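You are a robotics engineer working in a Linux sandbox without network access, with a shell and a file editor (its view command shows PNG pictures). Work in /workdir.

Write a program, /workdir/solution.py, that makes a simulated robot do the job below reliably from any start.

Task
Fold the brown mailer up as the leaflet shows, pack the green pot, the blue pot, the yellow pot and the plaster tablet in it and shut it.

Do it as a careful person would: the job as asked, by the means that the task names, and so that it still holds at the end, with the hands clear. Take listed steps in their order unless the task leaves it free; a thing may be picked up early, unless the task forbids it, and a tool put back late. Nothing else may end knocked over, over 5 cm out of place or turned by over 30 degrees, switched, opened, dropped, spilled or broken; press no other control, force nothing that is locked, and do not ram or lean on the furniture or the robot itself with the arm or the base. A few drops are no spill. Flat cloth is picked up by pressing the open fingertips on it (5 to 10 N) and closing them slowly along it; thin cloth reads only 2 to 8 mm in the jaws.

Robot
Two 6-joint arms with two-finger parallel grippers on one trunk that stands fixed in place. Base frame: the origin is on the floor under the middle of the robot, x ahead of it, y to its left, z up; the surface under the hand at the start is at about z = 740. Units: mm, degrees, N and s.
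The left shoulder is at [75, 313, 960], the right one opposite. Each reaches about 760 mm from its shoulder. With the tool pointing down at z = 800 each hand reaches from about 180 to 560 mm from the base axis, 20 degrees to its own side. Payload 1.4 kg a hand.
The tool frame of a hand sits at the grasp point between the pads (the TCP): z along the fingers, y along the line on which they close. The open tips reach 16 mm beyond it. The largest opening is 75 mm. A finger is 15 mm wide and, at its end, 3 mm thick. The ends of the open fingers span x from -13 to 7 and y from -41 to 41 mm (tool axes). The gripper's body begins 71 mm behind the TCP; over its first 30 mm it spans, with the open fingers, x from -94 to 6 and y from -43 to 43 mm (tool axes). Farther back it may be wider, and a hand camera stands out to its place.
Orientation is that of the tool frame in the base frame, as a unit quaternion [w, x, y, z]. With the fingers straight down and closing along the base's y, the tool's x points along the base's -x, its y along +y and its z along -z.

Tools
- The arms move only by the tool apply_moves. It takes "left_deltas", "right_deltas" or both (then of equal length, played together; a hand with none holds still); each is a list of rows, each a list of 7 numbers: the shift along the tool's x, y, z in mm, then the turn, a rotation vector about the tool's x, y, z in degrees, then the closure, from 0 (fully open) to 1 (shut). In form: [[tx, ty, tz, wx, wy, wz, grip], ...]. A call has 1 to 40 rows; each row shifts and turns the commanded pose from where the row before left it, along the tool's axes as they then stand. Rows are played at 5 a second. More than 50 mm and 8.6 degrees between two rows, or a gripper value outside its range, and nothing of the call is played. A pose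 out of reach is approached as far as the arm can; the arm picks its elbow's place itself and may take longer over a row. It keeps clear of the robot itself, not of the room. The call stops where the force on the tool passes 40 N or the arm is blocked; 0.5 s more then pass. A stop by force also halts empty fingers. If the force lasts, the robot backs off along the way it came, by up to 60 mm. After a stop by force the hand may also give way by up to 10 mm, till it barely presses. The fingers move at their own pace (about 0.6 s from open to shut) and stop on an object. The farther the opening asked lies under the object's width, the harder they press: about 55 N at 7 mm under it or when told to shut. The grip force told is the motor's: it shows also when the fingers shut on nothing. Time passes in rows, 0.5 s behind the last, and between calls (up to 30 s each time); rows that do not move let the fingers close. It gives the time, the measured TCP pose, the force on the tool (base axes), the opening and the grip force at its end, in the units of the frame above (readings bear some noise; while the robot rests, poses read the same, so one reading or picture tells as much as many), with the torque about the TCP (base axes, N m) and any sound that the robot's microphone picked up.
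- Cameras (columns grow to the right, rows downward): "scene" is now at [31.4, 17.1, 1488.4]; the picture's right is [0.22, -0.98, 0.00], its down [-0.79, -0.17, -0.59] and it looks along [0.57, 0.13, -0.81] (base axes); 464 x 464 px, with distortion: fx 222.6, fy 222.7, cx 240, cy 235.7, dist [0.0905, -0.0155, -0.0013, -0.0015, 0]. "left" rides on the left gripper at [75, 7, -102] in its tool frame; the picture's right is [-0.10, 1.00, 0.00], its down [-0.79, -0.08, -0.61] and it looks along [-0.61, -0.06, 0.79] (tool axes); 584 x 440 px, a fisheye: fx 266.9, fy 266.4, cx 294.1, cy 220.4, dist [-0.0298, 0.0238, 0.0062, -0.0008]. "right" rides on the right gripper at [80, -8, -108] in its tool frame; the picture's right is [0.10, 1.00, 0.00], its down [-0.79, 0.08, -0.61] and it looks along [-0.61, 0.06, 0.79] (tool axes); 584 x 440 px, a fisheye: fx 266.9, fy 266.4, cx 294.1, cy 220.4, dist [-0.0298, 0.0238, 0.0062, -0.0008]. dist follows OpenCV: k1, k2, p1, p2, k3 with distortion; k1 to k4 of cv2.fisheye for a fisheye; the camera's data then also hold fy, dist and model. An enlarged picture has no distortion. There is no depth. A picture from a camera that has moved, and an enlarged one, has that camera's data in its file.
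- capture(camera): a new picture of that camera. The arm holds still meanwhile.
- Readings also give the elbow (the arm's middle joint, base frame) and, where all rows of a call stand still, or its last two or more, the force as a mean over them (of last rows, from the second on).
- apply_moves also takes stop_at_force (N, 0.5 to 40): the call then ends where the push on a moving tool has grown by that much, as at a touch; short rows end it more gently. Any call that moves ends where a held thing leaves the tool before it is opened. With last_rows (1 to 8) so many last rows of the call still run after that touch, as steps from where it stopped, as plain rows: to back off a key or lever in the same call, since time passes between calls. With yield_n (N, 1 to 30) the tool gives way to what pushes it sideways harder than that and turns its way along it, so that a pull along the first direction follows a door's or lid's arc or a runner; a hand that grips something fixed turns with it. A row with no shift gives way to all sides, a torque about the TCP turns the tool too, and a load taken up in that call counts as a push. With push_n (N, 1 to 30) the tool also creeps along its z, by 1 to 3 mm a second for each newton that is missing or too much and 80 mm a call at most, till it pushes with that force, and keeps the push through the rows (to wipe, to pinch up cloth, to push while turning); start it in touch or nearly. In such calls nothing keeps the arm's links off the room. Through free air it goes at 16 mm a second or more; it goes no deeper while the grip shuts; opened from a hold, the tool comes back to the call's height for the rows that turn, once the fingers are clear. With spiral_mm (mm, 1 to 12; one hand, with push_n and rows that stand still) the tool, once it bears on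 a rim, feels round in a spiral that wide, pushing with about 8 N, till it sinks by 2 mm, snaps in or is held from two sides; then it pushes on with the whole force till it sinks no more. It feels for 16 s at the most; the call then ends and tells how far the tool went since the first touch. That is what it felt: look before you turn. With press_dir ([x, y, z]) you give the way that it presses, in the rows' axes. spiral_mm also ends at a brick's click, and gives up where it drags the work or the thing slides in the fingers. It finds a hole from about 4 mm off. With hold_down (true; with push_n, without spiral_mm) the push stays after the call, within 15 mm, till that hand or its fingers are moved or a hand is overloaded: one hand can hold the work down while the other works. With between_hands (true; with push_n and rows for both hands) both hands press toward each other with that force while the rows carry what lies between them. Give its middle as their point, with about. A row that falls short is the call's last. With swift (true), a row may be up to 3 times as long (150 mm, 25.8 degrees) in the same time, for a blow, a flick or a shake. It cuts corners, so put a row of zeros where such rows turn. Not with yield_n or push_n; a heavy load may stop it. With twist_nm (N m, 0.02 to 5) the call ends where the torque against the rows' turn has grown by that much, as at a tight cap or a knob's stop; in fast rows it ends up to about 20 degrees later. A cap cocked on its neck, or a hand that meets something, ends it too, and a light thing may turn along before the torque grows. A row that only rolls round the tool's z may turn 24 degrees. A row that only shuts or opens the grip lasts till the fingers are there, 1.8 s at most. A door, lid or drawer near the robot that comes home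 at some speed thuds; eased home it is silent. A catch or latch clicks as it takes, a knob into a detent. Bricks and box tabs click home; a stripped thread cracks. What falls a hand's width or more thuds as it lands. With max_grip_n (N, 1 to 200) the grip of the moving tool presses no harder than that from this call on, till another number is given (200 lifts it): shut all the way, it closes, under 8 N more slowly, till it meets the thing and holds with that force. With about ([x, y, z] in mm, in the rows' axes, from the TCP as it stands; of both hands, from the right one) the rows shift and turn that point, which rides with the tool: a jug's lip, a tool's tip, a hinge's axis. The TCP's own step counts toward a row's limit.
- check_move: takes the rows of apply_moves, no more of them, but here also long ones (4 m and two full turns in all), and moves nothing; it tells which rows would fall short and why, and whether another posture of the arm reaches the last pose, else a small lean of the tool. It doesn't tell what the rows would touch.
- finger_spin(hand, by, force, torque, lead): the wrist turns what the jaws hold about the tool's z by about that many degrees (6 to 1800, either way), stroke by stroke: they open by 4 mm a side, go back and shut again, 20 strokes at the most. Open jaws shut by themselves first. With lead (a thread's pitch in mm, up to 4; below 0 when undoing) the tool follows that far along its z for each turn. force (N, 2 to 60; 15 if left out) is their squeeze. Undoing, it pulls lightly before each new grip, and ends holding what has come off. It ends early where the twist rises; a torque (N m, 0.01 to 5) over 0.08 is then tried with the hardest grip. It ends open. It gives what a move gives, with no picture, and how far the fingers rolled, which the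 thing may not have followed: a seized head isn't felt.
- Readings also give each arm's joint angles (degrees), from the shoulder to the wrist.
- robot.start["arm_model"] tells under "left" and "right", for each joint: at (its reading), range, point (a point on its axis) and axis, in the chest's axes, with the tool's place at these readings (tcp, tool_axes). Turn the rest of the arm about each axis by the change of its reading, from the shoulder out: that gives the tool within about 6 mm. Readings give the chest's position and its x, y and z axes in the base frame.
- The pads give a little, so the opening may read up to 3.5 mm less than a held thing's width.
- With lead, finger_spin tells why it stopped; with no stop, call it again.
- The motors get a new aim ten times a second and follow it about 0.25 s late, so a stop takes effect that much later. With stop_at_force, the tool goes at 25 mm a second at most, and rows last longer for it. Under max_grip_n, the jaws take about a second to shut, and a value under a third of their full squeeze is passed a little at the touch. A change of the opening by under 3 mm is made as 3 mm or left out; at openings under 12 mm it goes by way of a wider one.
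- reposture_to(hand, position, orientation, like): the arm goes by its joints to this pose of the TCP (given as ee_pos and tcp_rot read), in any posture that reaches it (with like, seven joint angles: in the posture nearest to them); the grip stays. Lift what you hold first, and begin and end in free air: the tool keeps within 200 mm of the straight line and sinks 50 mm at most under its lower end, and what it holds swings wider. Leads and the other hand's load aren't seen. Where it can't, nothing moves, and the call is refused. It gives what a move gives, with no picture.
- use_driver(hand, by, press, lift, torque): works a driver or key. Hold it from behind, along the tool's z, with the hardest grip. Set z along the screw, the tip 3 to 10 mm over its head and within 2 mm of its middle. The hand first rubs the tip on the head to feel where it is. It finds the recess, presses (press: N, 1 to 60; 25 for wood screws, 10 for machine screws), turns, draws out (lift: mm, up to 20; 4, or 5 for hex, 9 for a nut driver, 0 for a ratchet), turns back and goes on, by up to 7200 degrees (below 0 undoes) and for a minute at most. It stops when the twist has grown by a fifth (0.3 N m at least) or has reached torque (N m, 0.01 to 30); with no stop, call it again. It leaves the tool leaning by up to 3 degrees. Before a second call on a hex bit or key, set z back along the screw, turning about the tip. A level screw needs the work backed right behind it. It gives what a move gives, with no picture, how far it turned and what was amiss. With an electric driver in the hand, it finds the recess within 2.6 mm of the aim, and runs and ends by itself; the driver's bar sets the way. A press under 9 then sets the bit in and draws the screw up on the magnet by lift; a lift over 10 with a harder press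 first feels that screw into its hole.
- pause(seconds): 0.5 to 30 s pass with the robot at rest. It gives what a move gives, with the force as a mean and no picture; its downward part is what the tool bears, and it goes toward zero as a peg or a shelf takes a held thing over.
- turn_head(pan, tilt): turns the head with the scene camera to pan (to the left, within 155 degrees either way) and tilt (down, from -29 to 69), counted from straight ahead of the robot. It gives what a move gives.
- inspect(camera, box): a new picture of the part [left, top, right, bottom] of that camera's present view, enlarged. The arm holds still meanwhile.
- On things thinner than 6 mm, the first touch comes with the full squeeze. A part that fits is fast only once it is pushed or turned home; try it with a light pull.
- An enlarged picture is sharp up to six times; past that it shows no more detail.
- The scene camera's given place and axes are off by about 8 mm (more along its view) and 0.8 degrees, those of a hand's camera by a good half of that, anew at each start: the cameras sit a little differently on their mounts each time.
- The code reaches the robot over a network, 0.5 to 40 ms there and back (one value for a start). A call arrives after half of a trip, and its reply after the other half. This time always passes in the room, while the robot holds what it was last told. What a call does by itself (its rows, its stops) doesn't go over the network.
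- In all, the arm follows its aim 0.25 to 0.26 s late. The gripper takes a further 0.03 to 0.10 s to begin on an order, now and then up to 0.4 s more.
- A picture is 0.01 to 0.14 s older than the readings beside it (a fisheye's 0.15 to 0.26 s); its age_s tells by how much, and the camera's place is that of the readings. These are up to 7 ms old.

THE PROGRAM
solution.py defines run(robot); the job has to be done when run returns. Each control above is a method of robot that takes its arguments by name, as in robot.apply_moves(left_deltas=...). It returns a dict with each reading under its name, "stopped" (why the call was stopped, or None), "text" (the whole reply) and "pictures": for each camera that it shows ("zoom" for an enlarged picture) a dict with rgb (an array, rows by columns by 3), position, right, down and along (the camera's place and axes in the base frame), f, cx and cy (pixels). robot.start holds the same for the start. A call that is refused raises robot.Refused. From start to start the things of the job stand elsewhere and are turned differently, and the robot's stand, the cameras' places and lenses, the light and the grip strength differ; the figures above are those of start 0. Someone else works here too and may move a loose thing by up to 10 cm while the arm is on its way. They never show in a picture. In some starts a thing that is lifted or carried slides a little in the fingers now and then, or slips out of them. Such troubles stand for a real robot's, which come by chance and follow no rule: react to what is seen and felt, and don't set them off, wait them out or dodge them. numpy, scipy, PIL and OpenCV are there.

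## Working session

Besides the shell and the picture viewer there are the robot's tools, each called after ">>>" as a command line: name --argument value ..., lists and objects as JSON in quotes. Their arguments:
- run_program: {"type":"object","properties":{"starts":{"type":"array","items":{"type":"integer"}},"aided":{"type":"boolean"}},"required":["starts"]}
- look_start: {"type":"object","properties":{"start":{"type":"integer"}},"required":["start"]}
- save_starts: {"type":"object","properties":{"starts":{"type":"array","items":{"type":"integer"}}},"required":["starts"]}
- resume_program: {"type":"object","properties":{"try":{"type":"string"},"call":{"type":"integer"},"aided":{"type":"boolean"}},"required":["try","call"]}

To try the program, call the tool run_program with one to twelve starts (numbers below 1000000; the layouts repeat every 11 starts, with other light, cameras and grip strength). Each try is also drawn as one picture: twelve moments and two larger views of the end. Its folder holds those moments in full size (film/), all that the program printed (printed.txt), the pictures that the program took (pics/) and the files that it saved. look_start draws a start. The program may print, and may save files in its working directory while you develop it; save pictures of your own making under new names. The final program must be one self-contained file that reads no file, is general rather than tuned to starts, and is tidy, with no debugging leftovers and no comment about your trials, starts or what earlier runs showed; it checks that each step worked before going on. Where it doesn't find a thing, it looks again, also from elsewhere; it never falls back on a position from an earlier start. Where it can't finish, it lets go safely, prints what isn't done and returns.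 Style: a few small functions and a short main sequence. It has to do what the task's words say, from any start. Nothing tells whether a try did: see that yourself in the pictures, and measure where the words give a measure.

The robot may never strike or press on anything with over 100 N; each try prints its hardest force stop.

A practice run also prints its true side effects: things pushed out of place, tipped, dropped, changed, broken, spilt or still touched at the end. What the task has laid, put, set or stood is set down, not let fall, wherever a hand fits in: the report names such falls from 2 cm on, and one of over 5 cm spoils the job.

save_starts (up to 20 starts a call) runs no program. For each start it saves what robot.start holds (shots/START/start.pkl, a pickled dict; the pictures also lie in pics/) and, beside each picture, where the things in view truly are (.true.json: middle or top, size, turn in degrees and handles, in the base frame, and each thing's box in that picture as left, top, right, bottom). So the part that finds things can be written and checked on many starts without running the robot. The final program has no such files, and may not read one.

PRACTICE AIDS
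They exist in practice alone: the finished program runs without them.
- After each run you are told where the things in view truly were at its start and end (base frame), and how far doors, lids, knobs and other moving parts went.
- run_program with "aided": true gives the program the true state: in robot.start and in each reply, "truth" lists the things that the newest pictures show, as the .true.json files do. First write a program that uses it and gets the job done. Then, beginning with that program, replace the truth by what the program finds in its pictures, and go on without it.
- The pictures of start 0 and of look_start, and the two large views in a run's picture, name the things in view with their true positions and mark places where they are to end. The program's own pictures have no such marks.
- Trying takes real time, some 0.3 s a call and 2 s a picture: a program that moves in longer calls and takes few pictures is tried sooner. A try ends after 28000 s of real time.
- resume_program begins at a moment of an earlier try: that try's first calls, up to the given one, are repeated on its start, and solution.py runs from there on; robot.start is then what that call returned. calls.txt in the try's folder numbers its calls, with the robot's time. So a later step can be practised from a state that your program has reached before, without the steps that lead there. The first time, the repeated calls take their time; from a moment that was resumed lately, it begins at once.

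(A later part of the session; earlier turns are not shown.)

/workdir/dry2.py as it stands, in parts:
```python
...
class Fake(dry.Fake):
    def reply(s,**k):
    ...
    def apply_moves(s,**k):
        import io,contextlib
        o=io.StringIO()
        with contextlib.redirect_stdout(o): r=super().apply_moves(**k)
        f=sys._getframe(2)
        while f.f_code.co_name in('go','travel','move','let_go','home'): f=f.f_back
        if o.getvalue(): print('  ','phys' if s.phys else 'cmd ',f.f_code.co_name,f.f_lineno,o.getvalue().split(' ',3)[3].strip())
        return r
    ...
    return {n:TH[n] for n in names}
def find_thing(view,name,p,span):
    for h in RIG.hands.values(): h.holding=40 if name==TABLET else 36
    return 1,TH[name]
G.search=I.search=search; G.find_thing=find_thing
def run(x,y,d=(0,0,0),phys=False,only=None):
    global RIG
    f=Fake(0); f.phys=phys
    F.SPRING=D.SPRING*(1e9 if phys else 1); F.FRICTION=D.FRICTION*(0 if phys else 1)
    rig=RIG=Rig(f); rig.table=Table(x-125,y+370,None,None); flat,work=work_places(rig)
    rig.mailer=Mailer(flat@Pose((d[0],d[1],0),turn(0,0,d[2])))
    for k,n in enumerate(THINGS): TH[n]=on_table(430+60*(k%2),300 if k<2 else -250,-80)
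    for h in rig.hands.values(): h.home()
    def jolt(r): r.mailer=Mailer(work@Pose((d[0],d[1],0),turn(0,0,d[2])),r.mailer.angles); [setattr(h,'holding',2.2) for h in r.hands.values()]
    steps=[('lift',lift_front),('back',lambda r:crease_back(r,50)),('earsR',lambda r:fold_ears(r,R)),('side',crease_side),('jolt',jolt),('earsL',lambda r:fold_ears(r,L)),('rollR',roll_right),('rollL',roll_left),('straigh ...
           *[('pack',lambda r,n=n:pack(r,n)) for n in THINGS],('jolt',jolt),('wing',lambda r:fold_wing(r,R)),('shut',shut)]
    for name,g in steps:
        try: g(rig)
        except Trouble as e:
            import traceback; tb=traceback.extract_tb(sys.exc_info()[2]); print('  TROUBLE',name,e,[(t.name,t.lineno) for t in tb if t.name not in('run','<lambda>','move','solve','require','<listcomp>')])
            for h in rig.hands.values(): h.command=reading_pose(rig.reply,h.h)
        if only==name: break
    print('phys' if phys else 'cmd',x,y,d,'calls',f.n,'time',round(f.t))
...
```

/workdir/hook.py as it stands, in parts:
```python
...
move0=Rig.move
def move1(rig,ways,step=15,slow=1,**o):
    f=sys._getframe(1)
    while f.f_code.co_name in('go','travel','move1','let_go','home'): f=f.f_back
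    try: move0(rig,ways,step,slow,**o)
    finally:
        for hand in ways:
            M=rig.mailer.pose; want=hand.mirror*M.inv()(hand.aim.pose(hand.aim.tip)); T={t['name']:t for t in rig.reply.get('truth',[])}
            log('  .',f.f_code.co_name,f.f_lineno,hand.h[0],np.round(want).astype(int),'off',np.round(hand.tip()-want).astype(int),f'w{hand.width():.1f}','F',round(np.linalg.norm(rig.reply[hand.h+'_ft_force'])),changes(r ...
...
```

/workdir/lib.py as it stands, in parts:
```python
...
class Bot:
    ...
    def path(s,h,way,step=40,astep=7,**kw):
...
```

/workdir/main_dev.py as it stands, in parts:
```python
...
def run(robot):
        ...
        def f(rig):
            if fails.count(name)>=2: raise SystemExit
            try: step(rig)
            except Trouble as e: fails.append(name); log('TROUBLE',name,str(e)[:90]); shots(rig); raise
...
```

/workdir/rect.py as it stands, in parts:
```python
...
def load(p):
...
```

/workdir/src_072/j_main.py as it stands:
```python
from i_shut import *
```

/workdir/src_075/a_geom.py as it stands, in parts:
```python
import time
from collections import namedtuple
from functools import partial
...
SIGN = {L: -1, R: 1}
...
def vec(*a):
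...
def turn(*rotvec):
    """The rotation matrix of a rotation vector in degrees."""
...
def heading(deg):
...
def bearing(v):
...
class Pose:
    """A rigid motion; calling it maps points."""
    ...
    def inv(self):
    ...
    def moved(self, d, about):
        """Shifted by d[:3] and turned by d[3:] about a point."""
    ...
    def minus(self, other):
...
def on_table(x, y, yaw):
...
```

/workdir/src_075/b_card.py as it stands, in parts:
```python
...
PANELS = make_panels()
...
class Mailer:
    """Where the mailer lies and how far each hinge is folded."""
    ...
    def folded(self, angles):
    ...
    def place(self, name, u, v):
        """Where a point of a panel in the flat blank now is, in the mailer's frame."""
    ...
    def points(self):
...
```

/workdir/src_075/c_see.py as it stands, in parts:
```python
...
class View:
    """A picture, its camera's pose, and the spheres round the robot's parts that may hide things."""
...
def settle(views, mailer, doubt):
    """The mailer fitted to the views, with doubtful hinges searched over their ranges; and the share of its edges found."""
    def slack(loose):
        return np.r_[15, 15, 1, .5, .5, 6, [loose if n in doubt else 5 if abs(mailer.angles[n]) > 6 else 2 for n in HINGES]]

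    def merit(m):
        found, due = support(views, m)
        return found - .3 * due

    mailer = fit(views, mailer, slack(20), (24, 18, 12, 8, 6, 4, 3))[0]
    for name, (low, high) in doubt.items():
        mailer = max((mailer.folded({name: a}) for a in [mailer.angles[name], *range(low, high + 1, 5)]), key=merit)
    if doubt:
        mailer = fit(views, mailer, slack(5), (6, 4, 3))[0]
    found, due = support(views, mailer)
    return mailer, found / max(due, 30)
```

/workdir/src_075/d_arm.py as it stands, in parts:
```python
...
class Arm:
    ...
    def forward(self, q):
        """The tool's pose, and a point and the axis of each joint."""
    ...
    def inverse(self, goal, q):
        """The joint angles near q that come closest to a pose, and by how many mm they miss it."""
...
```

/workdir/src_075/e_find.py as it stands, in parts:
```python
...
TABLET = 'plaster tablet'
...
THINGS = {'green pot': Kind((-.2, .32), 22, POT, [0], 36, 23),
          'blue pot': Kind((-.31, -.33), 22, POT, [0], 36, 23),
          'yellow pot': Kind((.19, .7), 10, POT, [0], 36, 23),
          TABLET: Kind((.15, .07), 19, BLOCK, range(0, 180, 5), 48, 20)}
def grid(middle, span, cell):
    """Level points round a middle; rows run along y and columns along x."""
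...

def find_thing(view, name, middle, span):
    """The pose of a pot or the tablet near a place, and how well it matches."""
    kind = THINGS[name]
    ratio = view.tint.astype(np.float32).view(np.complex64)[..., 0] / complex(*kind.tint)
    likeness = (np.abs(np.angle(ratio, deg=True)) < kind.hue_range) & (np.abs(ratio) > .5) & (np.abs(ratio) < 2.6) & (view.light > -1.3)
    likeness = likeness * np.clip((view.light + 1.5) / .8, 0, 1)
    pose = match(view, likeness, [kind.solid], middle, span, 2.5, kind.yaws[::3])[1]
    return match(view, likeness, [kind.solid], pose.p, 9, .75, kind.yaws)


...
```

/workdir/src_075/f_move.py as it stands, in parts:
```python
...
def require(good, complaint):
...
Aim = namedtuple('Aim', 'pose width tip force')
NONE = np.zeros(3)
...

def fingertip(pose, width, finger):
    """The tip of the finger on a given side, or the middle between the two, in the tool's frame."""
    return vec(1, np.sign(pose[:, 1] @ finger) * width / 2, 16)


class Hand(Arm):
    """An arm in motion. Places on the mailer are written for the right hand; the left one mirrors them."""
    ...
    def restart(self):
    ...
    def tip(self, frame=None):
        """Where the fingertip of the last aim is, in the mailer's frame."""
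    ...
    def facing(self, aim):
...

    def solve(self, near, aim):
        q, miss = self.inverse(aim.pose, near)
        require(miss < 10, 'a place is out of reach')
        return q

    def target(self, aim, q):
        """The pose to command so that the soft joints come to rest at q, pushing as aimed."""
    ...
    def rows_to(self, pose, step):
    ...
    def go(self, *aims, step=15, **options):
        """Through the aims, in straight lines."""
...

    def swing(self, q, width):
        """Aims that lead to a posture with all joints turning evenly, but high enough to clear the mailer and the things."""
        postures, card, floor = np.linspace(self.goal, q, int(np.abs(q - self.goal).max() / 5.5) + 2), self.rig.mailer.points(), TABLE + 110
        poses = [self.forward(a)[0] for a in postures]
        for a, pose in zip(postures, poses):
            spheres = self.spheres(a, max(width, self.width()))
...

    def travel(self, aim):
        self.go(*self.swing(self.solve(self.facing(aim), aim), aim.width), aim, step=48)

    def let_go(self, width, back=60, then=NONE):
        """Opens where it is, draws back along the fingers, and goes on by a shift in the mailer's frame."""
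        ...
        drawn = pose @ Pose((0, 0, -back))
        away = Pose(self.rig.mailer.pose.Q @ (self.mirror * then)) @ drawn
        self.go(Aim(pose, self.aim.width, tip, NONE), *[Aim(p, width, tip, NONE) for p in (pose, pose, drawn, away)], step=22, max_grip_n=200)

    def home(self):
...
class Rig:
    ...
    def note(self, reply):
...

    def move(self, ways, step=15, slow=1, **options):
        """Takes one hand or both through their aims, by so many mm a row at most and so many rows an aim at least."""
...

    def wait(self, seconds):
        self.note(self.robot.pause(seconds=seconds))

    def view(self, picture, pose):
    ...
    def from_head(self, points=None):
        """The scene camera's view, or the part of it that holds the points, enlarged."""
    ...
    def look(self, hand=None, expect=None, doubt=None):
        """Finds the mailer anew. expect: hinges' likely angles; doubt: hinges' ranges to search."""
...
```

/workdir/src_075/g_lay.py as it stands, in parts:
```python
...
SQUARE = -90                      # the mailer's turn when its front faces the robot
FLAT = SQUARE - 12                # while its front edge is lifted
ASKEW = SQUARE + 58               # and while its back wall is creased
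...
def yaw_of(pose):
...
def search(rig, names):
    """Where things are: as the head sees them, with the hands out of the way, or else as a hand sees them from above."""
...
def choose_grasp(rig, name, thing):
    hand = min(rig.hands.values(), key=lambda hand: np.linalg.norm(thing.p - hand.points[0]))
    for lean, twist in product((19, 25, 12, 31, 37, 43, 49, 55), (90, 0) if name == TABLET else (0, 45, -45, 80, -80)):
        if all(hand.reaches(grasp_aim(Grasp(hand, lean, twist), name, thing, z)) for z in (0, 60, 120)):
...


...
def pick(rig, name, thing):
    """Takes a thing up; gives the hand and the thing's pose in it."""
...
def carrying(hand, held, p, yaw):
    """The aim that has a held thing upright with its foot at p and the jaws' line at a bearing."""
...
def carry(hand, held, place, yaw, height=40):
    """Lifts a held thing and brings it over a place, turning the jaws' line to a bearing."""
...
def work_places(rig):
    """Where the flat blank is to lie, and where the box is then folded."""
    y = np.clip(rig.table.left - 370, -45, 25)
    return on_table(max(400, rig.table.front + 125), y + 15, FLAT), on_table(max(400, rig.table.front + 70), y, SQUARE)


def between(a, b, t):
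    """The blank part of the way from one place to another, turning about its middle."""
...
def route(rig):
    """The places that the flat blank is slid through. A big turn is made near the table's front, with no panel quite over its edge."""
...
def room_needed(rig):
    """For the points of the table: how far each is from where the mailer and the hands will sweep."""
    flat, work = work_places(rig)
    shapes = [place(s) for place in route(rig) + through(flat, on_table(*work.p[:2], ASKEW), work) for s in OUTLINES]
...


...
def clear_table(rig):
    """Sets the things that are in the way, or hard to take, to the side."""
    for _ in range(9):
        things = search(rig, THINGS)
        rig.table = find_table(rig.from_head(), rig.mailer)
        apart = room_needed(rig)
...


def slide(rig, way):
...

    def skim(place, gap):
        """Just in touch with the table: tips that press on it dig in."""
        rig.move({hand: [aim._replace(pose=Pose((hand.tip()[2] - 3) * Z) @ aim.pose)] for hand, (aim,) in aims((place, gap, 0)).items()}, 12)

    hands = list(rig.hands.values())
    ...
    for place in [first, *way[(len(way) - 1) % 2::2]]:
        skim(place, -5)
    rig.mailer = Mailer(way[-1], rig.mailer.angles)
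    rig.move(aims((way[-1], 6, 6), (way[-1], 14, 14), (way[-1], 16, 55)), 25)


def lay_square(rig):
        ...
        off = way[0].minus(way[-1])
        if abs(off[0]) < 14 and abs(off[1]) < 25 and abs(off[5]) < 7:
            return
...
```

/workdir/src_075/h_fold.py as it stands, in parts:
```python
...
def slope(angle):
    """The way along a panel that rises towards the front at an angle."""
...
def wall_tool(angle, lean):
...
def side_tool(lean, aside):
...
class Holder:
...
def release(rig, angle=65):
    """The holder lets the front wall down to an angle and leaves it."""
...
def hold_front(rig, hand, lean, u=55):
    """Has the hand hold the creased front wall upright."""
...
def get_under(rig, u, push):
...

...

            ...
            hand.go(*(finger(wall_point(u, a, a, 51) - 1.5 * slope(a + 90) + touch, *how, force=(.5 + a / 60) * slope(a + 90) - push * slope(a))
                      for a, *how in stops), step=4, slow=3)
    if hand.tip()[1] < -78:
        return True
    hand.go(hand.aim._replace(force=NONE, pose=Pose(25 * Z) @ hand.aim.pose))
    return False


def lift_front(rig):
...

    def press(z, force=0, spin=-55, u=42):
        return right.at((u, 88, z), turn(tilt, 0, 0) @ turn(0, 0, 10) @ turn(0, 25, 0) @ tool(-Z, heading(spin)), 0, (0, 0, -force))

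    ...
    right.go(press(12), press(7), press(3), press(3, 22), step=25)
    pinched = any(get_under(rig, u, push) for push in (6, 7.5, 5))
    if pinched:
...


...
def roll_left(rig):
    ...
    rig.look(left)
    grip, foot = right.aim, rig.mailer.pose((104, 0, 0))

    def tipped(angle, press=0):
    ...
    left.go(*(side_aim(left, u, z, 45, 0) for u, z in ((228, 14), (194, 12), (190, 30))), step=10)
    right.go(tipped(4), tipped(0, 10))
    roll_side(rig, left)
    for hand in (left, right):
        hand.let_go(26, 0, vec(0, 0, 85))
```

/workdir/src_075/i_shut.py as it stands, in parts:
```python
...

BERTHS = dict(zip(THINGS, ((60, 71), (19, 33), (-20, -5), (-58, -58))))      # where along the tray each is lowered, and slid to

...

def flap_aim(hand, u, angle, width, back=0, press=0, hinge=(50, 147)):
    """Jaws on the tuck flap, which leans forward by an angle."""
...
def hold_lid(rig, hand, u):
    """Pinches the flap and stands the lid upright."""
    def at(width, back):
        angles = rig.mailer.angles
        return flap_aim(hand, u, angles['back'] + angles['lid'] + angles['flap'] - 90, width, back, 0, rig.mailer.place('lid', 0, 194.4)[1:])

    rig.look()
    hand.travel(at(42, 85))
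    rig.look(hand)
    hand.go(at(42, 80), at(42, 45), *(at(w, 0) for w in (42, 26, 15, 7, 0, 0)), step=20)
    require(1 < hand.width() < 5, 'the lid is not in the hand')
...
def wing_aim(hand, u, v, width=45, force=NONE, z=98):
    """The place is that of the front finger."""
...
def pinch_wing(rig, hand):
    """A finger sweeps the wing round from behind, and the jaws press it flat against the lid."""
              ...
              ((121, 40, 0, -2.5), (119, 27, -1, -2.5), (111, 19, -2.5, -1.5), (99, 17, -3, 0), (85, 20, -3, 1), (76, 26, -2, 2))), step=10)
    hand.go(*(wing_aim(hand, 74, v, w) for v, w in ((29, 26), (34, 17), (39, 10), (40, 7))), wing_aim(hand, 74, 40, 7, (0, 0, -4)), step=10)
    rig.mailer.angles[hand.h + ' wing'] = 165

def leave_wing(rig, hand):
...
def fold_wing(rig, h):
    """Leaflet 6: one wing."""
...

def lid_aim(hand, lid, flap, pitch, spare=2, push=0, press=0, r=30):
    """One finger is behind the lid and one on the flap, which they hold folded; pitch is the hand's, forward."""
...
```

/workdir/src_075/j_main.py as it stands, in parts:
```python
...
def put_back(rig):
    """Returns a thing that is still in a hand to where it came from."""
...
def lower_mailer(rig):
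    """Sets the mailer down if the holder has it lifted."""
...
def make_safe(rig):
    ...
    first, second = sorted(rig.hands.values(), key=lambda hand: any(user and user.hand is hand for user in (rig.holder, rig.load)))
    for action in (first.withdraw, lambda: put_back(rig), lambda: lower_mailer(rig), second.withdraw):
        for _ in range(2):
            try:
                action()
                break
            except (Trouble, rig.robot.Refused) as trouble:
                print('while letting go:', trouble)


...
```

```bash
cd /workdir && cat > t21.py <<'E'
import sys,pickle,glob,re; sys.path.insert(0,'/workdir/src')
from j_main import *
np.set_printoptions(precision=0,suppress=True)
for d in sys.argv[1:]:
    n=[int(l.split('@')[0]) for l in open(d+'/log.txt') if 'look straighten' in l][-1]
    (views,m,doubt,r),tp,ta,g=pickle.load(open(f'{d}/look{n:04d}.pkl','rb'))
    v=View(*views[-1]); M=r[0].pose
    print(d,n,*[f'{s:.2f}{M.inv()(p.p)[:2]}' for name in THINGS for s,p in [find_thing(v,name,M.p,130)]])
E
python3 t21.py runs/075_start{0,5,8,9}
```

```text
runs/075_start0 297 0.36[75. -3.] 0.38[38. -3.] 0.40[-21.  -2.] 0.34[-63.  -4.]
runs/075_start5 308 0.37[78.  1.] 0.47[41. -2.] 0.85[-14.  -3.] 0.53[-63.   2.]
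runs/075_start8 282 0.42[73. -4.] 0.38[37. -3.] 0.82[-13.  -9.] 0.42[-61.  -6.]
runs/075_start9 304 0.41[67. -6.] 0.04[34. -6.] 0.65[-17.  -4.] 0.20[-60.  -5.]
```

```bash
cd /workdir && python3 - <<'E'
import re
def sub(f,a,b,n=1):
    s=open('src/'+f).read(); assert s.count(a)>=1,(f,a); assert n==0 or s.count(a)==n,(f,a,s.count(a)); open('src/'+f,'w').write(s.replace(a,b))
sub('a_geom.py','import time\n','import re\nimport time\n')
# joint search of hinge pairs
sub('c_see.py','''    for name, (low, high) in doubt.items():
        mailer = max((mailer.folded({name: a}) for a in [mailer.angles[name], *range(low, high + 1, 5)]), key=merit)
''','''    for name in doubt:
        names = [name] + [n for n in doubt if PANELS[n][0] == name][:1]
        choices = product(*([mailer.angles[n], *range(doubt[n][0], doubt[n][1] + 1, 5 * len(names))] for n in names))
        mailer = max((mailer.folded(dict(zip(names, angles))) for angles in choices), key=merit)
''')
sub('e_find.py','''def find_thing(view, name, middle, span):
    """The pose of a pot or the tablet near a place, and how well it matches."""
    kind = THINGS[name]
''','''def find_thing(view, name, middle, span, shade=0):
    """How well a pot or the tablet matches near a place, and its pose there."""
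    kind, light = THINGS[name], view.light + shade
''')
sub('e_find.py','''(np.abs(ratio) < 2.6) & (view.light > -1.3)
    likeness = likeness * np.clip((view.light + 1.5) / .8, 0, 1)''','''(np.abs(ratio) < 2.6) & (light > -1.3)
    likeness = likeness * np.clip((light + 1.5) / .8, 0, 1)''')
# moving
sub('f_move.py','''def fingertip(pose''','''def shifted(aim, shift):
    return aim._replace(pose=Pose(shift) @ aim.pose)


def fingertip(pose''')
sub('f_move.py','''    def solve(self, near, aim):
        q, miss = self.inverse(aim.pose, near)
        require(miss < 10, 'a place is out of reach')''','''    def solve(self, near, aim, leeway=10):
        q, miss = self.inverse(aim.pose, near)
        require(miss < leeway, 'a place is out of reach')''')
sub('f_move.py','''    def swing(self''','''    def lag(self):
        """How far the fingertip is short of its aim."""
        return self.aim.pose(self.aim.tip) - self.pose()(self.aim.tip)

    def insist(self, *aims, beyond=NONE, step=12):
        """Through the aims one by one, aiming as far beyond each as the soft arm was short of the last. Gives that shift."""
        for aim in aims:
            self.go(shifted(aim, beyond), step=step)
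            beyond = .2 * beyond + .8 * self.lag()
            beyond *= min(1, 30 / np.linalg.norm(beyond))
        return beyond

    def swing(self''')
sub('f_move.py','''        self.go(*self.swing(self.solve(self.facing(aim), aim), aim.width), aim, step=48)''','''        self.go(*self.swing(self.solve(self.facing(aim), aim), aim.width), aim, step=48, leeway=150)''')
sub('f_move.py','''for p in (pose, pose, drawn, away)], step=22, max_grip_n=200)''','''for p in (pose, pose, drawn, away)],
                step=22, leeway=150, max_grip_n=200)''')
s=open('src/f_move.py').read(); a=s.index('    def move(self, ways'); b=s.index('    def wait(self')
s=s[:a]+'''    def move(self, ways, step=15, slow=1, leeway=10, again=3, **options):
        """Takes one hand or both through their aims, by so many mm a row at most and so many rows an aim at least."""
        rows, ends = {hand.h + '_deltas': [] for hand in ways}, [0]
        postures = [list(accumulate(aims, partial(hand.solve, leeway=leeway), initial=hand.goal))[1:] for hand, aims in ways.items()]
        for aims, qs in zip(zip(*ways.values()), zip(*postures)):
            poses = [hand.target(aim, q) for hand, aim, q in zip(ways, aims, qs)]
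            n = max(slow, *(hand.rows_to(pose, step) for hand, pose in zip(ways, poses)))
            ends.append(ends[-1] + n)
            for hand, aim, pose in zip(ways, aims, poses):
                rows[hand.h + '_deltas'] += hand.rows(pose, aim.width, n)
        for i in range(0, ends[-1], 40):
            self.note(self.robot.apply_moves(**{k: r[i:i + 40] for k, r in rows.items()}, **options))
            stop = self.reply['stopped'] or any('out of reach' in k for k in self.reply) and 'the arms were in each other\\'s way'
            if stop:
                for hand in ways:
                    hand.restart()
                # Springy card that gives way between wide jaws is taken for a thing that was lost.
                row = re.search(r'row (\\d+).*left the tool', stop)
                require(row and again and not self.load and all(hand.aim.width > 10 or hand.width() > 5 for hand in ways), stop)
                done = np.searchsorted(ends[1:], i + int(row[1]))
                return self.move({hand: aims[done:] for hand, aims in ways.items()}, step, slow, leeway, again - 1, **options)

'''+s[b:]
open('src/f_move.py','w').write(s)
# laying
sub('g_lay.py','(90, 0) if name == TABLET','(0, 90) if name == TABLET')
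sub('g_lay.py','''y + 15, FLAT), on''','''max(y + 15, 15), FLAT), on''')
sub('g_lay.py','''    def skim(place, gap):
        """Just in touch with the table: tips that press on it dig in."""
        rig.move({hand: [aim._replace(pose=Pose((hand.tip()[2] - 3) * Z) @ aim.pose)] for hand, (aim,) in aims((place, gap, 0)).items()}, 12)
''','''    def lag(hand):
        return np.linalg.norm(hand.lag()[:2])

    def skimming(hand, aim):
        """Just in touch with the table; a tip that lags has dug in and is eased up."""
        return [shifted(aim, (hand.tip()[2] - 3 + np.clip(.5 * lag(hand) - 7, 0, 12)) * Z)]
''')
sub('g_lay.py','''        skim(place, -5)
    rig.mailer = Mailer(way[-1], rig.mailer.angles)
    rig.move(aims((way[-1], 6, 6), (way[-1], 14, 14), (way[-1], 16, 55)), 25)
''','''        rig.move({hand: skimming(hand, aim) for hand, (aim,) in aims((place, -5, 0)).items()}, 12)
        if max(map(lag, hands)) > 45:
            break
    rig.mailer = Mailer(place, rig.mailer.angles)
    rig.move({hand: [shifted(hand.aim, z * Z - hand.lag()) for z in (5, 14, 55)] for hand in hands}, 25)
''')
sub('g_lay.py','''    for _ in range(9):
        rig.look()
        way = route(rig)''','''    for _ in range(12):
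        rig.look()
        way = route(rig)''')
sub('g_lay.py','abs(off[1]) < 25','-15 < off[1] < 30')
# folding
sub('h_fold.py','step=4, slow=3)','step=4, slow=2)')
sub('h_fold.py','for push in (6, 7.5, 5))','for push in (7, 7, 6, 6.5))')
sub('h_fold.py','''    hand.go(hand.aim._replace(force=NONE, pose=Pose(25 * Z) @ hand.aim.pose))''','''    hand.go(shifted(hand.aim, 25 * Z)._replace(force=NONE))''')
sub('h_fold.py','''    grip, foot = right.aim, rig.mailer.pose((104, 0, 0))''','''    grip, foot = shifted(right.aim, -right.lag() * (1, 1, 0)), rig.mailer.pose((104, 0, 0))''')
sub('h_fold.py','''    right.go(tipped(4), tipped(0, 10))
''','''    right.go(tipped(4), tipped(0, 10))
    rig.look()
''')
sub('j_main.py','''    for action in (first.withdraw, lambda: put_back(rig), lambda: lower_mailer(rig), second.withdraw):
        for _ in range(2):
            try:
                action()
                break
            except (Trouble, rig.robot.Refused) as trouble:
                print('while letting go:', trouble)
''','''    actions = [first.withdraw, partial(put_back, rig), partial(lower_mailer, rig), second.withdraw]
    for i, action in enumerate(actions):
        try:
            action()
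        except (Trouble, rig.robot.Refused) as trouble:
            print('while letting go:', trouble)
            if i < 8:
                actions.append(action)
''')
E
python3 - <<'E'
s=open('/workdir/src/i_shut.py').read()
a=s.index('BERTHS = '); b=s.index('def flap_aim')
s=s[:a]+'''BERTHS = dict(zip(THINGS, ((54, 60), (10, 22), (-28, -16), (-64, -56))))      # where along the tray each is lowered, and slid to


def straighten(rig):
    """Slides the tray back to its place."""
    rig.look()
    work, hand = work_places(rig)[1], rig.hands[L]
    off = rig.mailer.pose.minus(work)
    if np.abs(off[:2]).max() > 15 or abs(off[5]) > 4:
        hold_front(rig, hand, 30, 55)
        hand.insist(*(rig.holder.at(0, 87, 2, between(rig.mailer.pose, work, t)) for t in (.3, .6, .85, 1, 1)))
        rig.mailer, rig.holder.frame = Mailer(work, rig.mailer.angles), work
        release(rig, 87)
        rig.look()


def in_tray(rig, name):
    middle = rig.mailer.pose.p
    score, thing = find_thing(rig.from_head(grid(middle, 130, 130).reshape(-1, 3)), name, middle, 110, shade=1)
    return score > .4 and (np.abs(rig.mailer.pose.inv()(thing.p)[:2]) < (90, 45)).all()


def put_in(rig, name):
    """Brings a thing round the lid's wing and lowers it into the tray, with the wrist leaning away from the lid."""
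    hand, held = pick(rig, name, search(rig, [name])[name])
    side, (above, berth), start = SIGN[hand.h], BERTHS[name], rig.mailer.pose.inv()(rig.load.place)
    yaw = yaw_of(rig.mailer.pose) - side * 92

    def at(u, v, z):
        foot = rig.mailer.pose((u, v, z))
        aim = carrying(hand, held, foot, yaw)
        return aim._replace(pose=aim.pose.moved(np.r_[NONE, 8 * rig.mailer.pose.Q[:, 0]], foot))

    if abs(start[0]) < 235 and start[1] > -10:
        carry(hand, held, rig.mailer.pose((side * 240, start[1], 0)), rig.load.yaw)
    carry(hand, held, rig.mailer.pose((side * 235, -35, 0)), yaw)
    hand.go(at(side * 190, -25, 68), at(above, -6, 68), step=25)
    rig.look(hand)
    require(hand.width() > 20, f'the {name} slipped out')
    beyond = hand.insist(at(above, 3, 64)) * (1, 1, 0)
    hand.go(*(shifted(at(u, 3, z), beyond) for u, z in ((above, 40), (above, 20), (above, 11), (berth, 9), (berth, 2))), step=9)
    rig.load = None
    hand.let_go(hand.width() + 9, 0, vec(0, -6, 75))
    hand.go(shifted(hand.aim, rig.mailer.pose.Q @ (side * 200 - berth, -40, 20)), step=30, leeway=50)


def pack(rig, name):
    rig.look()
    if not in_tray(rig, name):
        put_in(rig, name)
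        require(in_tray(rig, name), f'the {name} is not in the tray')


'''+s[b:]
a=s.index('def lid_aim')
s=s[:a]+'''def lid_aim(hand, lid, flap, pitch, spare=2, press=0, r=33):
    """One finger is behind the lid and one on the flap, which they hold folded; pitch is the hand's, forward."""
    edge = vec(35, 48.5, 52.7) + 94 * slope(90 - lid)
    p, behind = edge + r * slope(90 - lid - flap) - 2.5 * slope(-lid - flap), slope(180 - lid)
    width = (edge + 1.5 * behind - p) @ behind / (slope(180 - pitch) @ behind) + spare
    return hand.at(p, wall_tool(90 - pitch, 28), width, press * slope(-min(90, lid + flap)), finger=-Y)


def crease_flap(rig, hand):
    """Leaflet 6: bends the flap forward as far as the wrist goes, and lets go of it."""
    hand.go(*(flap_aim(hand, 45, a, 0, press=5, hinge=(50 + a / 25, 147)) for a in np.linspace(0, 74, 8)))
    rig.wait(3)
    hand.go(*(flap_aim(hand, 45, *stop) for stop in ((63, 0), (52, 0), (42, 0), (42, 22), (42, 22), (42, 22, 50), (42, 22, 80))), step=25)


def fold_flap(rig, hand):
    """Folds the creased flap down between the fingers. Gives how far beyond its aim the hand has to press."""
    hand.travel(shifted(lid_aim(hand, 0, 10, 0, 36), rig.mailer.pose.Q @ (25, 0, 40)))
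    angles = rig.look(hand, {'flap': 43}, {'flap': (0, 70)})
    require(angles['flap'] > 25, 'the flap does not stay bent')
    lid = np.clip(angles['back'] + angles['lid'] - 89, 0, 10)
    hand.go(lid_aim(hand, lid, 10, 0, 36), lid_aim(hand, lid, 30, 0, 24), step=11)
    beyond = hand.insist(*(lid_aim(hand, lid + 1, flap, 0, spare, press, 35) for flap, spare, press in
                           ((50, 16, 1.5), (66, 10, 4), (82, 7, 5), (96, 4, 5), (105, 3, 5), (105, 3, 5))))
    require(rig.look(hand, {'flap': 105}, {'flap': (35, 135)})['flap'] > 90, 'the flap is not between the fingers')
    return beyond


def lower_lid(rig, hand, beyond):
    """Leaflet 7: leads the flap in behind the front wall, then presses the lid home."""
    def behind(lid, pitch, width, press, rise=0):
        p = vec(35, 48.5, 52.7 + rise) + 68 * slope(90 - lid) - 2 * slope(-lid)
        return hand.at(p, wall_tool(90 - pitch, 28), width, -press * Z, finger=Y)

    for stops in (((3, 116, 2), (10, 120, 8), (22, 120, 17), (35, 120, 26)), ((48, 120, 35), (56, 120, 41), (63, 120, 45), (69, 120, 47))):
        beyond = hand.insist(*(lid_aim(hand, *stop, press=4) for stop in stops), beyond=beyond)
        angles = rig.look(hand, {'lid': stops[-1][0], 'flap': 115}, {'flap': (70, 135)})
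    hand.go(behind(71, 35, 33, 4), behind(74, 20, 38, 4), behind(78, 5, 50, 4), step=10)
    hand.go(behind(85, 0, 65, 5), behind(92, 0, 70, 7), behind(93, 0, 70, 10), step=6)
    rig.wait(5)
    hand.go(*(behind(90, 0, 70, 0, rise) for rise in (0, 30, 100)))
    rig.mailer.angles.update({'lid': 91, 'flap': 90, 'left wing': 95, 'right wing': 95})


def open_lid(rig):
    """A fingertip under the flap's end stands a lid up again that has sunk too far forward to be pinched."""
    hand, angles = rig.hands[R], rig.mailer.angles
    lid, flap = angles['back'] + angles['lid'] - 90, angles['flap']

    def at(u, t, gap):
        way = slope(90 - (lid + flap) * (1 - t) + 25 * t)
        p = vec(u, 48.5, 52.7) + 94 * slope(90 - lid * (1 - t) + 12 * t) + 30 * way + gap * np.cross(X, way)
        return hand.at(p, turn(-25, 0, 0).T @ side_tool(50, 0), 0)

    hand.travel(shifted(at(150, 0, 14), 30 * Z))
    rig.look(hand)
    hand.go(at(130, 0, 14), at(95, 0, 14), *(at(70, t, 0) for t in np.linspace(0, 1, 9)))
    rig.wait(3)
    hand.go(at(70, .8, 15), at(70, .7, 30), at(150, .7, 40))
    rig.look(expect={'lid': 10, 'flap': 25}, doubt={'lid': (-10, 50), 'flap': (0, 80)})


def shut(rig):
    """Leaflet 6 and 7: the left wing, the flap, and the lid."""
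    left, right = rig.hands[L], rig.hands[R]
    if rig.mailer.angles['lid'] + rig.mailer.angles['flap'] > 65:
        open_lid(rig)
    hold_lid(rig, right, 45)
    pinch_wing(rig, left)
    crease_flap(rig, right)
    beyond = fold_flap(rig, right)
    leave_wing(rig, left)
    require(rig.look(doubt={'left wing': (40, 130)})['left wing'] > 78, 'the left wing does not stay in')
    lower_lid(rig, right, beyond)
    for hand in (left, right):
        hand.home()
    angles = rig.look(doubt={'lid': (25, 95), 'flap': (40, 100)})
    require(angles['back'] + angles['lid'] > 173, 'the lid is not shut')
'''
s=s.replace('''    hand.go(*(wing_aim(hand, 74, v, w) for v, w in ((29, 26), (34, 17), (39, 10), (40, 7))), wing_aim(hand, 74, 40, 7, (0, 0, -4)), step=10)
''','''    beyond = hand.insist(wing_aim(hand, 74, 27, 36, (-2, 2))) @ rig.mailer.pose.Q[:, 0] * rig.mailer.pose.Q[:, 0]
    hand.go(*(shifted(wing_aim(hand, 74, v, w, (0, 0, -press)), beyond) for v, w, press in ((29, 26, 0), (34, 17, 0), (39, 8, 0), (39, 8, 4))), step=10)
''')
open('/workdir/src/i_shut.py','w').write(s)
E
cd /workdir; sed -i 's/def find_thing(view,name,p,span):/def find_thing(view,name,p,span,shade=0):/; s/^G.search=I.search=search; G.find_thing=find_thing/G.search=I.search=search; G.find_thing=find_thing; I.pack=pack=I.put_in/' dry2.py; sed -i "s/('shut',shut)\]/('shut',shut),('half',lambda r:r.mailer.angles.update(lid=39,flap=65)),('open',open_lid)]/; s/'travel','move','let_go','home'/'travel','move','let_go','home','insist'/" dry2.py; sed -i "s/'move1','let_go','home'/'move1','let_go','home','insist','move'/; s/def move1(rig,ways,step=15,slow=1,\*\*o)/def move1(rig,ways,*a,**o)/; s/move0(rig,ways,step,slow,\*\*o)/move0(rig,ways,*a,**o)/" hook.py; python3 dry2.py 400 25 2>&1 | cut -c1-200 | tail -30
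```

```text
cmd 400.0 25.0 (0, 0, 0) calls 172 time 421
phys 400.0 25.0 (0, 0, 0) calls 172 time 395
```

```bash
cd /workdir && nproc; free -g | head -2; for a in "400 -45" "490 25" "425 -45 10 -14 -7" "400 25 -12 -14 7"; do python3 dry2.py $a 2>&1 | cut -c1-180 | tail -8 & done; wait; sed -i 's/fails.count(name)>=2/fails.count(name)>=3/' main_dev.py; cp main_dev.py solution.py
```

```text
2
               total        used        free      shared  buff/cache   available
Mem:               3           0           3           0           0           3
   cmd  get_under 85 {'gap': (-8, 'body', 'w1', 8)}
   cmd  get_under 89 {'gap': (-9, 'body', 'w1', 2)}
  TROUBLE wing a place is out of reach [('fold_wing', 105), ('hold_lid', 71), ('travel', 138)]
  TROUBLE shut a place is out of reach [('shut', 180), ('hold_lid', 71), ('travel', 138)]
cmd 490.0 25.0 (0, 0, 0) calls 127 time 325
  TROUBLE wing a place is out of reach [('fold_wing', 105), ('hold_lid', 71), ('travel', 138)]
  TROUBLE shut a place is out of reach [('shut', 180), ('hold_lid', 71), ('travel', 138)]
phys 490.0 25.0 (0, 0, 0) calls 127 time 305
  TROUBLE wing a place is out of reach [('fold_wing', 105), ('hold_lid', 71), ('travel', 138)]
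cmd 425.0 -45.0 [10.0, -14.0, -7.0] calls 173 time 403
  TROUBLE wing a place is out of reach [('fold_wing', 105), ('hold_lid', 71), ('travel', 138)]
phys 425.0 -45.0 [10.0, -14.0, -7.0] calls 173 time 378
cmd 400.0 -45.0 (0, 0, 0) calls 174 time 419
phys 400.0 -45.0 (0, 0, 0) calls 174 time 393
cmd 400.0 25.0 [-12.0, -14.0, 7.0] calls 182 time 438
phys 400.0 25.0 [-12.0, -14.0, 7.0] calls 182 time 411
```

```bash
cd /workdir && python3 - <<'E'
def sub(f,a,b,n=1):
    s=open('src/'+f).read(); assert s.count(a)==n,(f,a,s.count(a)); open('src/'+f,'w').write(s.replace(a,b))
sub('g_lay.py','rig.table.front + 70), y','rig.table.front + 55), y')
sub('i_shut.py','''        return flap_aim(hand, u, angles['back'] + angles['lid'] + angles['flap'] - 90, width, back, 0, rig.mailer.place('lid', 0, 194.4)[1:])
''','''        angle = angles['back'] + angles['lid'] + angles['flap'] - 90
        Q = wall_tool(90 - max(angle, back / 4), 30)
        return hand.at(rig.mailer.place('lid', u, 194.4) + 17 * slope(90 - angle) - back * wall_tool(90 - angle, 30)[:, 2], Q, width)
''')
sub('i_shut.py','hand.travel(at(42, 85))','hand.travel(at(42, 70))')
sub('i_shut.py','hand.go(at(42, 80), at(42, 45), *','hand.go(at(42, 65), at(42, 40), *')
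E
cat > dryall.sh <<'E'
for a in "$@"; do python3 dry2.py $a 2>&1 | cut -c1-180 | tail -8; done
E
(sh dryall.sh "490 25" "490 25 14 14 5" "490 25 14 -14 -5" > d1.txt &  sh dryall.sh "425 -45 14 -14 -5" "425 -45 14 14 5" "400 25 -14 14 5"> d2.txt; wait); cat d1.txt d2.txt
```

```text
   cmd  get_under 85 {'gap': (-8, 'body', 'w1', 8)}
   cmd  get_under 89 {'gap': (-9, 'body', 'w1', 2)}
   cmd  fold_wing 111 {'left joints': ([9.0, 33.0, 55.0, 86.0, 60.0, -80.0], 0)}
   cmd  pinch_wing 88 {'left joints': ([9.0, 33.0, 55.0, 86.0, 60.0, -80.0], 0)}
cmd 490.0 25.0 (0, 0, 0) calls 172 time 423
   phys fold_wing 111 {'left joints': ([9.0, 33.0, 56.0, 86.0, 60.0, -79.0], 0)}
   phys pinch_wing 88 {'left joints': ([8.0, 35.0, 56.0, 85.0, 60.0, -68.0], 0)}
phys 490.0 25.0 (0, 0, 0) calls 172 time 396
cmd 490.0 25.0 [14.0, 14.0, 5.0] calls 151 time 383
   phys get_under 81 {'gap': (-5, 'w1', 'fore', 24)}
  TROUBLE wing a place is out of reach [('fold_wing', 108), ('pinch_wing', 88), ('travel', 138)]
   phys hold_lid 75 {'gap': (-24, 'body', 'body', 4)}
   phys hold_lid 77 {'gap': (-25, 'body', 'body', 0)}
   phys pinch_wing 88 {'gap': (-20, 'body', 'body', 0), 'left joints': ([-6.0, 49.0, 48.0, 87.0, 57.0, 79.0], 0)}
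  TROUBLE shut a place is out of reach [('shut', 185), ('fold_flap', 132), ('travel', 138)]
phys 490.0 25.0 [14.0, 14.0, 5.0] calls 151 time 359
   cmd  fold_wing 111 {'left joints': ([12.0, 36.0, 50.0, 87.0, 60.0, -82.0], 0)}
   cmd  pinch_wing 88 {'left joints': ([-2.0, 58.0, 46.0, 85.0, 58.0, 55.0], 0)}
cmd 490.0 25.0 [14.0, -14.0, -5.0] calls 182 time 440
   phys fold_wing 111 {'left joints': ([12.0, 36.0, 51.0, 87.0, 60.0, -82.0], 0)}
   phys pinch_wing 88 {'left joints': ([1.0, 53.0, 47.0, 85.0, 59.0, 27.0], 0)}
phys 490.0 25.0 [14.0, -14.0, -5.0] calls 182 time 412
cmd 425.0 -45.0 [14.0, -14.0, -5.0] calls 184 time 437
phys 425.0 -45.0 [14.0, -14.0, -5.0] calls 184 time 411
   phys bear_on_ears 231 {'left joints': ([21.0, 42.0, 115.0, 7.0, 53.0, 117.0], 0)}
   phys roll_right 257 {'left joints': ([21.0, 29.0, 112.0, 22.0, 53.0, 117.0], 0)}
   phys roll_left 268 {'left joints': ([21.0, 24.0, 109.0, 30.0, 53.0, 117.0], 0)}
  TROUBLE wing a place is out of reach [('fold_wing', 108), ('pinch_wing', 88), ('travel', 138)]
   phys hold_lid 75 {'gap': (-25, 'body', 'body', 4)}
   phys hold_lid 77 {'gap': (-25, 'body', 'body', 0)}
   phys pinch_wing 88 {'gap': (-19, 'body', 'body', 0)}
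phys 425.0 -45.0 [14.0, 14.0, 5.0] calls 173 time 378
  TROUBLE shut a place is out of reach [('shut', 185), ('fold_flap', 132), ('travel', 138)]
cmd 400.0 25.0 [-14.0, 14.0, 5.0] calls 159 time 405
  TROUBLE shut a place is out of reach [('shut', 185), ('fold_flap', 132), ('travel', 138)]
phys 400.0 25.0 [-14.0, 14.0, 5.0] calls 159 time 381
```

```bash
cd /workdir && cat > t22.py <<'E'
"""reach margins of steps over box places: only aims are solved"""
from dry2 import *
import collections
TRAY={'front':88,'back':91,'lid':0,**{f'{h} {n}':a for h in(L,R) for n,a in(('outer',90),('top',82),('inner',98),('front ear',90),('back ear',90))}}
REC=collections.defaultdict(lambda:99)
def rec(hand,aims):
    f=sys._getframe(2)
    while f.f_code.co_name in('go','travel','move','let_go','home','insist','<lambda>'): f=f.f_back
    for a in aims:
        q,miss=hand.inverse(a.pose,hand.facing(a)); hand.aim,hand.goal=a,q
        m=min(np.abs(q[:,None]-hand.limits).min(),q[2]-15)-miss; k=f'{f.f_code.co_name}{f.f_lineno}{hand.h[0]}J{np.abs(q[:,None]-hand.limits).min(1).argmin()+1}'; REC[k]=min(REC[k],m)
Rig.move=lambda rig,ways,*a,**k:[rec(h,aims) for h,aims in ways.items()]
Hand.travel=lambda h,a:h.go(a); Hand.home=lambda h:None; Rig.wait=lambda r,s:None
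def test(x,y,yaw,steps):
    REC.clear(); rig=Rig(Fake(0)); rig.mailer=Mailer(on_table(x,y,yaw),TRAY)
    for s in steps: s(rig)
    print(x,y,yaw,*[f'{k}:{m:.0f}' for k,m in sorted(REC.items(),key=lambda kv:kv[1])[:5] if m<10])
if __name__=='__main__':
  for x,y in((370,25),(400,25),(430,25),(370,-45),(400,-45),(400,-10)):
    for yaw in(-95,-85): test(x,y,yaw,[lambda r:fold_wing(r,R),shut,lambda r:r.mailer.angles.update(lid=39,flap=65),open_lid])
E
python3 t22.py; grep -n "" src/i_shut.py | sed -n '66,135p' | cut -c1-110 | grep -n "travel\|\.go\|insist" | cut -d: -f2- 
```

```text
370 25 -95 fold_wing111lJ4:4
370 25 -85
400 25 -95 fold_wing111lJ4:-8 pinch_wing88lJ4:4
400 25 -85 fold_flap132rJ4:6 pinch_wing88rJ4:9
430 25 -95 fold_wing111lJ4:-69 pinch_wing88lJ4:-52 pinch_wing90lJ4:5 leave_wing99lJ4:7 fold_flap132rJ4:9
430 25 -85 pinch_wing88rJ4:-45 fold_flap132rJ4:-44 fold_flap136rJ4:-6 fold_wing111lJ4:7 pinch_wing90rJ4:9
370 -45 -95 fold_wing111lJ4:9
370 -45 -85 pinch_wing94lJ6:7 pinch_wing93lJ6:7 leave_wing99lJ6:8 pinch_wing91lJ6:8 crease_flap125rJ4:9
400 -45 -95 fold_wing111lJ4:2
400 -45 -85 pinch_wing88rJ4:1 fold_flap132rJ4:9 pinch_wing94lJ6:9 pinch_wing93lJ6:9 leave_wing99lJ6:9
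400 -10 -95 fold_wing111lJ4:1 pinch_wing88lJ4:8
400 -10 -85 pinch_wing88rJ4:6 fold_flap132rJ4:8
73:    hand.travel(at(42, 70))
75:    hand.go(at(42, 65), at(42, 40), *(at(w, 0) for w in (42, 26, 15, 7, 0, 0)), step=20)
77:    hand.go(flap_aim(hand, u, 0, 0), flap_aim(hand, u, 0, 0, press=6), step=8)
88:    hand.travel(wing_aim(hand, 195, 72, z=140))
90:    hand.go(wing_aim(hand, 155, 70, z=110), wing_aim(hand, 121, 67), step=20)
91:    hand.go(*(wing_aim(hand, u, v, 45, force) for u, v, *force in
93:    beyond = hand.insist(wing_aim(hand, 74, 27, 36, (-2, 2))) @ rig.mailer.pose.Q[:, 0] * rig.mailer.pose.Q
94:    hand.go(*(shifted(wing_aim(hand, 74, v, w, (0, 0, -press)), beyond) for v, w, press in ((29, 26, 0), (3
99:    hand.go(*(wing_aim(hand, *stop) for stop in ((75, 35, 18), (77, 29, 30), (83, 21, 40), (108, 17))),
125:    hand.go(*(flap_aim(hand, 45, a, 0, press=5, hinge=(50 + a / 25, 147)) for a in np.linspace(0, 74, 8)))
127:    hand.go(*(flap_aim(hand, 45, *stop) for stop in ((63, 0), (52, 0), (42, 0), (42, 22), (42, 22), (42, 2
132:    hand.travel(shifted(lid_aim(hand, 0, 10, 0, 36), rig.mailer.pose.Q @ (25, 0, 40)))
```

```bash
cd /workdir && python3 - <<'E'
def sub(f,a,b,n=1):
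    s=open('src/'+f).read(); assert s.count(a)==n,(f,a,s.count(a)); open('src/'+f,'w').write(s.replace(a,b))
sub('f_move.py','''    def travel(self, aim):
''','''    def within_reach(self, aim):
        """The aim, with the wrist leaning towards the shoulder as far as it takes to reach it."""
        tip = aim.pose(aim.tip)
        axis = np.cross(heading(bearing(tip - self.points[0])), Z)
        leaning = (aim._replace(pose=aim.pose.moved(np.r_[NONE, lean * axis], tip)) for lean in range(0, 31, 5))
        return next(filter(self.reaches, leaning), aim)

    def travel(self, aim):
        aim = self.within_reach(aim)
''')
sub('f_move.py','''        away = Pose(self.rig.mailer.pose.Q @ (self.mirror * then)) @ drawn
        self.go(Aim(pose, self.aim.width, tip, NONE), *[Aim(p, width, tip, NONE) for p in (pose, pose, drawn, away)],
                step=22, leeway=150, max_grip_n=200)''','''        aims = [Aim(pose, self.aim.width, tip, NONE), *(Aim(p, width, tip, NONE) for p in (pose, pose, drawn))]
        away = self.within_reach(shifted(aims[-1], self.rig.mailer.pose.Q @ (self.mirror * then)))
        self.go(*aims, away, step=22, leeway=150, max_grip_n=200)''')
sub('g_lay.py','''    """Where the flat blank is to lie, and where the box is then folded."""
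    y = np.clip(rig.table.left - 370, -45, 25)
    return on_table(max(400, rig.table.front + 125), max(y + 15, 15), FLAT), on_table(max(400, rig.table.front + 55), y, SQUARE)''',
'''    """Where the flat blank is to lie, where the tray is folded, and where it is packed and shut."""
    front, y = rig.table.front, np.clip(rig.table.left - 370, -45, 25)
    return [on_table(max(400, front + 125), max(y + 15, 15), FLAT), *(on_table(max(x, front + 52), y, SQUARE) for x in (400, 388))]''')
sub('g_lay.py','flat, work = work_places(rig)','flat, work, _ = work_places(rig)')
sub('i_shut.py','work_places(rig)[1]','work_places(rig)[2]')
E
sed -i 's/flat,work=work_places(rig)/flat,work,last=work_places(rig)/; s/def jolt(r): r.mailer=Mailer(work@/def jolt(r,work=work): r.mailer=Mailer(work@/; s/for n in THINGS\],(.jolt.,jolt)/for n in THINGS],("jolt",lambda r:jolt(r,last))/' dry2.py
(sh dryall.sh "490 25 14 14 4" "490 25 14 -14 -4" "400 25 -14 -14 -4" > d1.txt &  sh dryall.sh "425 -45 14 -14 -4" "425 -45 -14 14 4" "400 25 -14 14 4"> d2.txt; wait); cat d1.txt d2.txt
```

```text
   cmd  get_under 83 {'gap': (-5, 'w1', 'fore', 4)}
   cmd  get_under 85 {'gap': (-18, 'w1', 'fore', 7)}
   cmd  get_under 89 {'gap': (-18, 'w1', 'fore', 0)}
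cmd 490.0 25.0 [14.0, 14.0, 4.0] calls 172 time 422
   phys get_under 81 {'gap': (-3, 'w1', 'fore', 24)}
phys 490.0 25.0 [14.0, 14.0, 4.0] calls 172 time 395
cmd 490.0 25.0 [14.0, -14.0, -4.0] calls 172 time 416
phys 490.0 25.0 [14.0, -14.0, -4.0] calls 172 time 389
cmd 400.0 25.0 [-14.0, -14.0, -4.0] calls 172 time 416
phys 400.0 25.0 [-14.0, -14.0, -4.0] calls 172 time 390
cmd 425.0 -45.0 [14.0, -14.0, -4.0] calls 174 time 417
phys 425.0 -45.0 [14.0, -14.0, -4.0] calls 174 time 392
   cmd  get_under 89 {'gap': (0, 'w1', 'fore', 4)}
   cmd  fold_ear 175 {'left joints': ([17.0, 47.0, 102.0, 15.0, 60.0, 115.0], 0)}
cmd 425.0 -45.0 [-14.0, 14.0, 4.0] calls 184 time 439
phys 425.0 -45.0 [-14.0, 14.0, 4.0] calls 184 time 412
cmd 400.0 25.0 [-14.0, 14.0, 4.0] calls 182 time 439
phys 400.0 25.0 [-14.0, 14.0, 4.0] calls 182 time 413
```

```bash
cd /workdir && python3 - <<'E'
def sub(f,a,b,n=1):
    s=open('src/'+f).read(); assert s.count(a)==n,(f,a,s.count(a)); open('src/'+f,'w').write(s.replace(a,b))
sub('g_lay.py','FLAT = SQUARE - 12 ','FLAT = SQUARE - 15 ')
sub('g_lay.py','''    return [on_table(max(400, front + 125), max(y + 15, 15), FLAT), *(''','''    far = max(0, front - 275)
    return [on_table(400 + far, max(y, 0) + 15 + far / 5, FLAT), *(''')
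sub('g_lay.py','abs(off[5]) < 7:','abs(off[5]) < 6:')
E
(sh dryall.sh "490 25 14 14 6 back" "490 25 -14 14 -6 back" "400 25 -30 -14 -6 back" > d1.txt &  sh dryall.sh "445 -45 14 14 6 back" "400 -45 14 -14 6 back" "400 25 -30 -14 6 back"> d2.txt; wait); cat d1.txt d2.txt
```

```text
   cmd  get_under 85 {'gap': (-14, 'body', 'w1', 8)}
   cmd  get_under 89 {'gap': (-14, 'body', 'w1', 0)}
cmd 490.0 25.0 [14.0, 14.0, 6.0] calls 20 time 60
phys 490.0 25.0 [14.0, 14.0, 6.0] calls 20 time 55
   cmd  get_under 85 {'gap': (-9, 'body', 'w1', 9)}
   cmd  get_under 89 {'gap': (-8, 'body', 'w1', 0)}
cmd 490.0 25.0 [-14.0, 14.0, -6.0] calls 20 time 60
phys 490.0 25.0 [-14.0, 14.0, -6.0] calls 20 time 54
cmd 400.0 25.0 [-30.0, -14.0, -6.0] calls 20 time 58
phys 400.0 25.0 [-30.0, -14.0, -6.0] calls 20 time 53
   cmd  get_under 85 {'gap': (0, 'w1', 'fore', 8)}
   cmd  get_under 89 {'gap': (-2, 'w1', 'fore', 2)}
cmd 445.0 -45.0 [14.0, 14.0, 6.0] calls 20 time 57
phys 445.0 -45.0 [14.0, 14.0, 6.0] calls 20 time 52
cmd 400.0 -45.0 [14.0, -14.0, 6.0] calls 20 time 55
phys 400.0 -45.0 [14.0, -14.0, 6.0] calls 20 time 50
cmd 400.0 25.0 [-30.0, -14.0, 6.0] calls 20 time 58
phys 400.0 25.0 [-30.0, -14.0, 6.0] calls 20 time 54
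```

```bash
cd /workdir && python3 - <<'E'
def sub(f,a,b,n=1):
    s=open('src/'+f).read(); assert s.count(a)==n,(f,a,s.count(a)); open('src/'+f,'w').write(s.replace(a,b))
sub('h_fold.py','turn(tilt, 0, 0) @ turn(0, 0, 10) @ turn(0, 25, 0)','turn(tilt, 0, 0) @ turn(0, 0, 10) @ turn(0, 25 + tilt * .7, 0)')
sub('g_lay.py','front - 275)','front - 282)')
sub('g_lay.py','if abs(off[0]) < 14 and','if max(-14, rig.table.front + 108 - way[-1].p[0]) < off[0] < 14 and')
E
(sh dryall.sh "490 25 14 14 6 back" "490 25 -14 14 -6 back" "400 25 -30 -14 -6 back" > d1.txt &  sh dryall.sh "445 -45 14 14 6 back" "400 -45 14 -14 6 back" "490 25 0 0 0 back"> d2.txt; wait); cat d1.txt d2.txt
```

```text
cmd 490.0 25.0 [14.0, 14.0, 6.0] calls 20 time 61
phys 490.0 25.0 [14.0, 14.0, 6.0] calls 20 time 55
cmd 490.0 25.0 [-14.0, 14.0, -6.0] calls 20 time 59
phys 490.0 25.0 [-14.0, 14.0, -6.0] calls 20 time 54
cmd 400.0 25.0 [-30.0, -14.0, -6.0] calls 20 time 58
phys 400.0 25.0 [-30.0, -14.0, -6.0] calls 20 time 53
cmd 445.0 -45.0 [14.0, 14.0, 6.0] calls 20 time 58
phys 445.0 -45.0 [14.0, 14.0, 6.0] calls 20 time 53
cmd 400.0 -45.0 [14.0, -14.0, 6.0] calls 20 time 55
phys 400.0 -45.0 [14.0, -14.0, 6.0] calls 20 time 50
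cmd 490.0 25.0 [0.0, 0.0, 0.0] calls 20 time 59
phys 490.0 25.0 [0.0, 0.0, 0.0] calls 20 time 54
```

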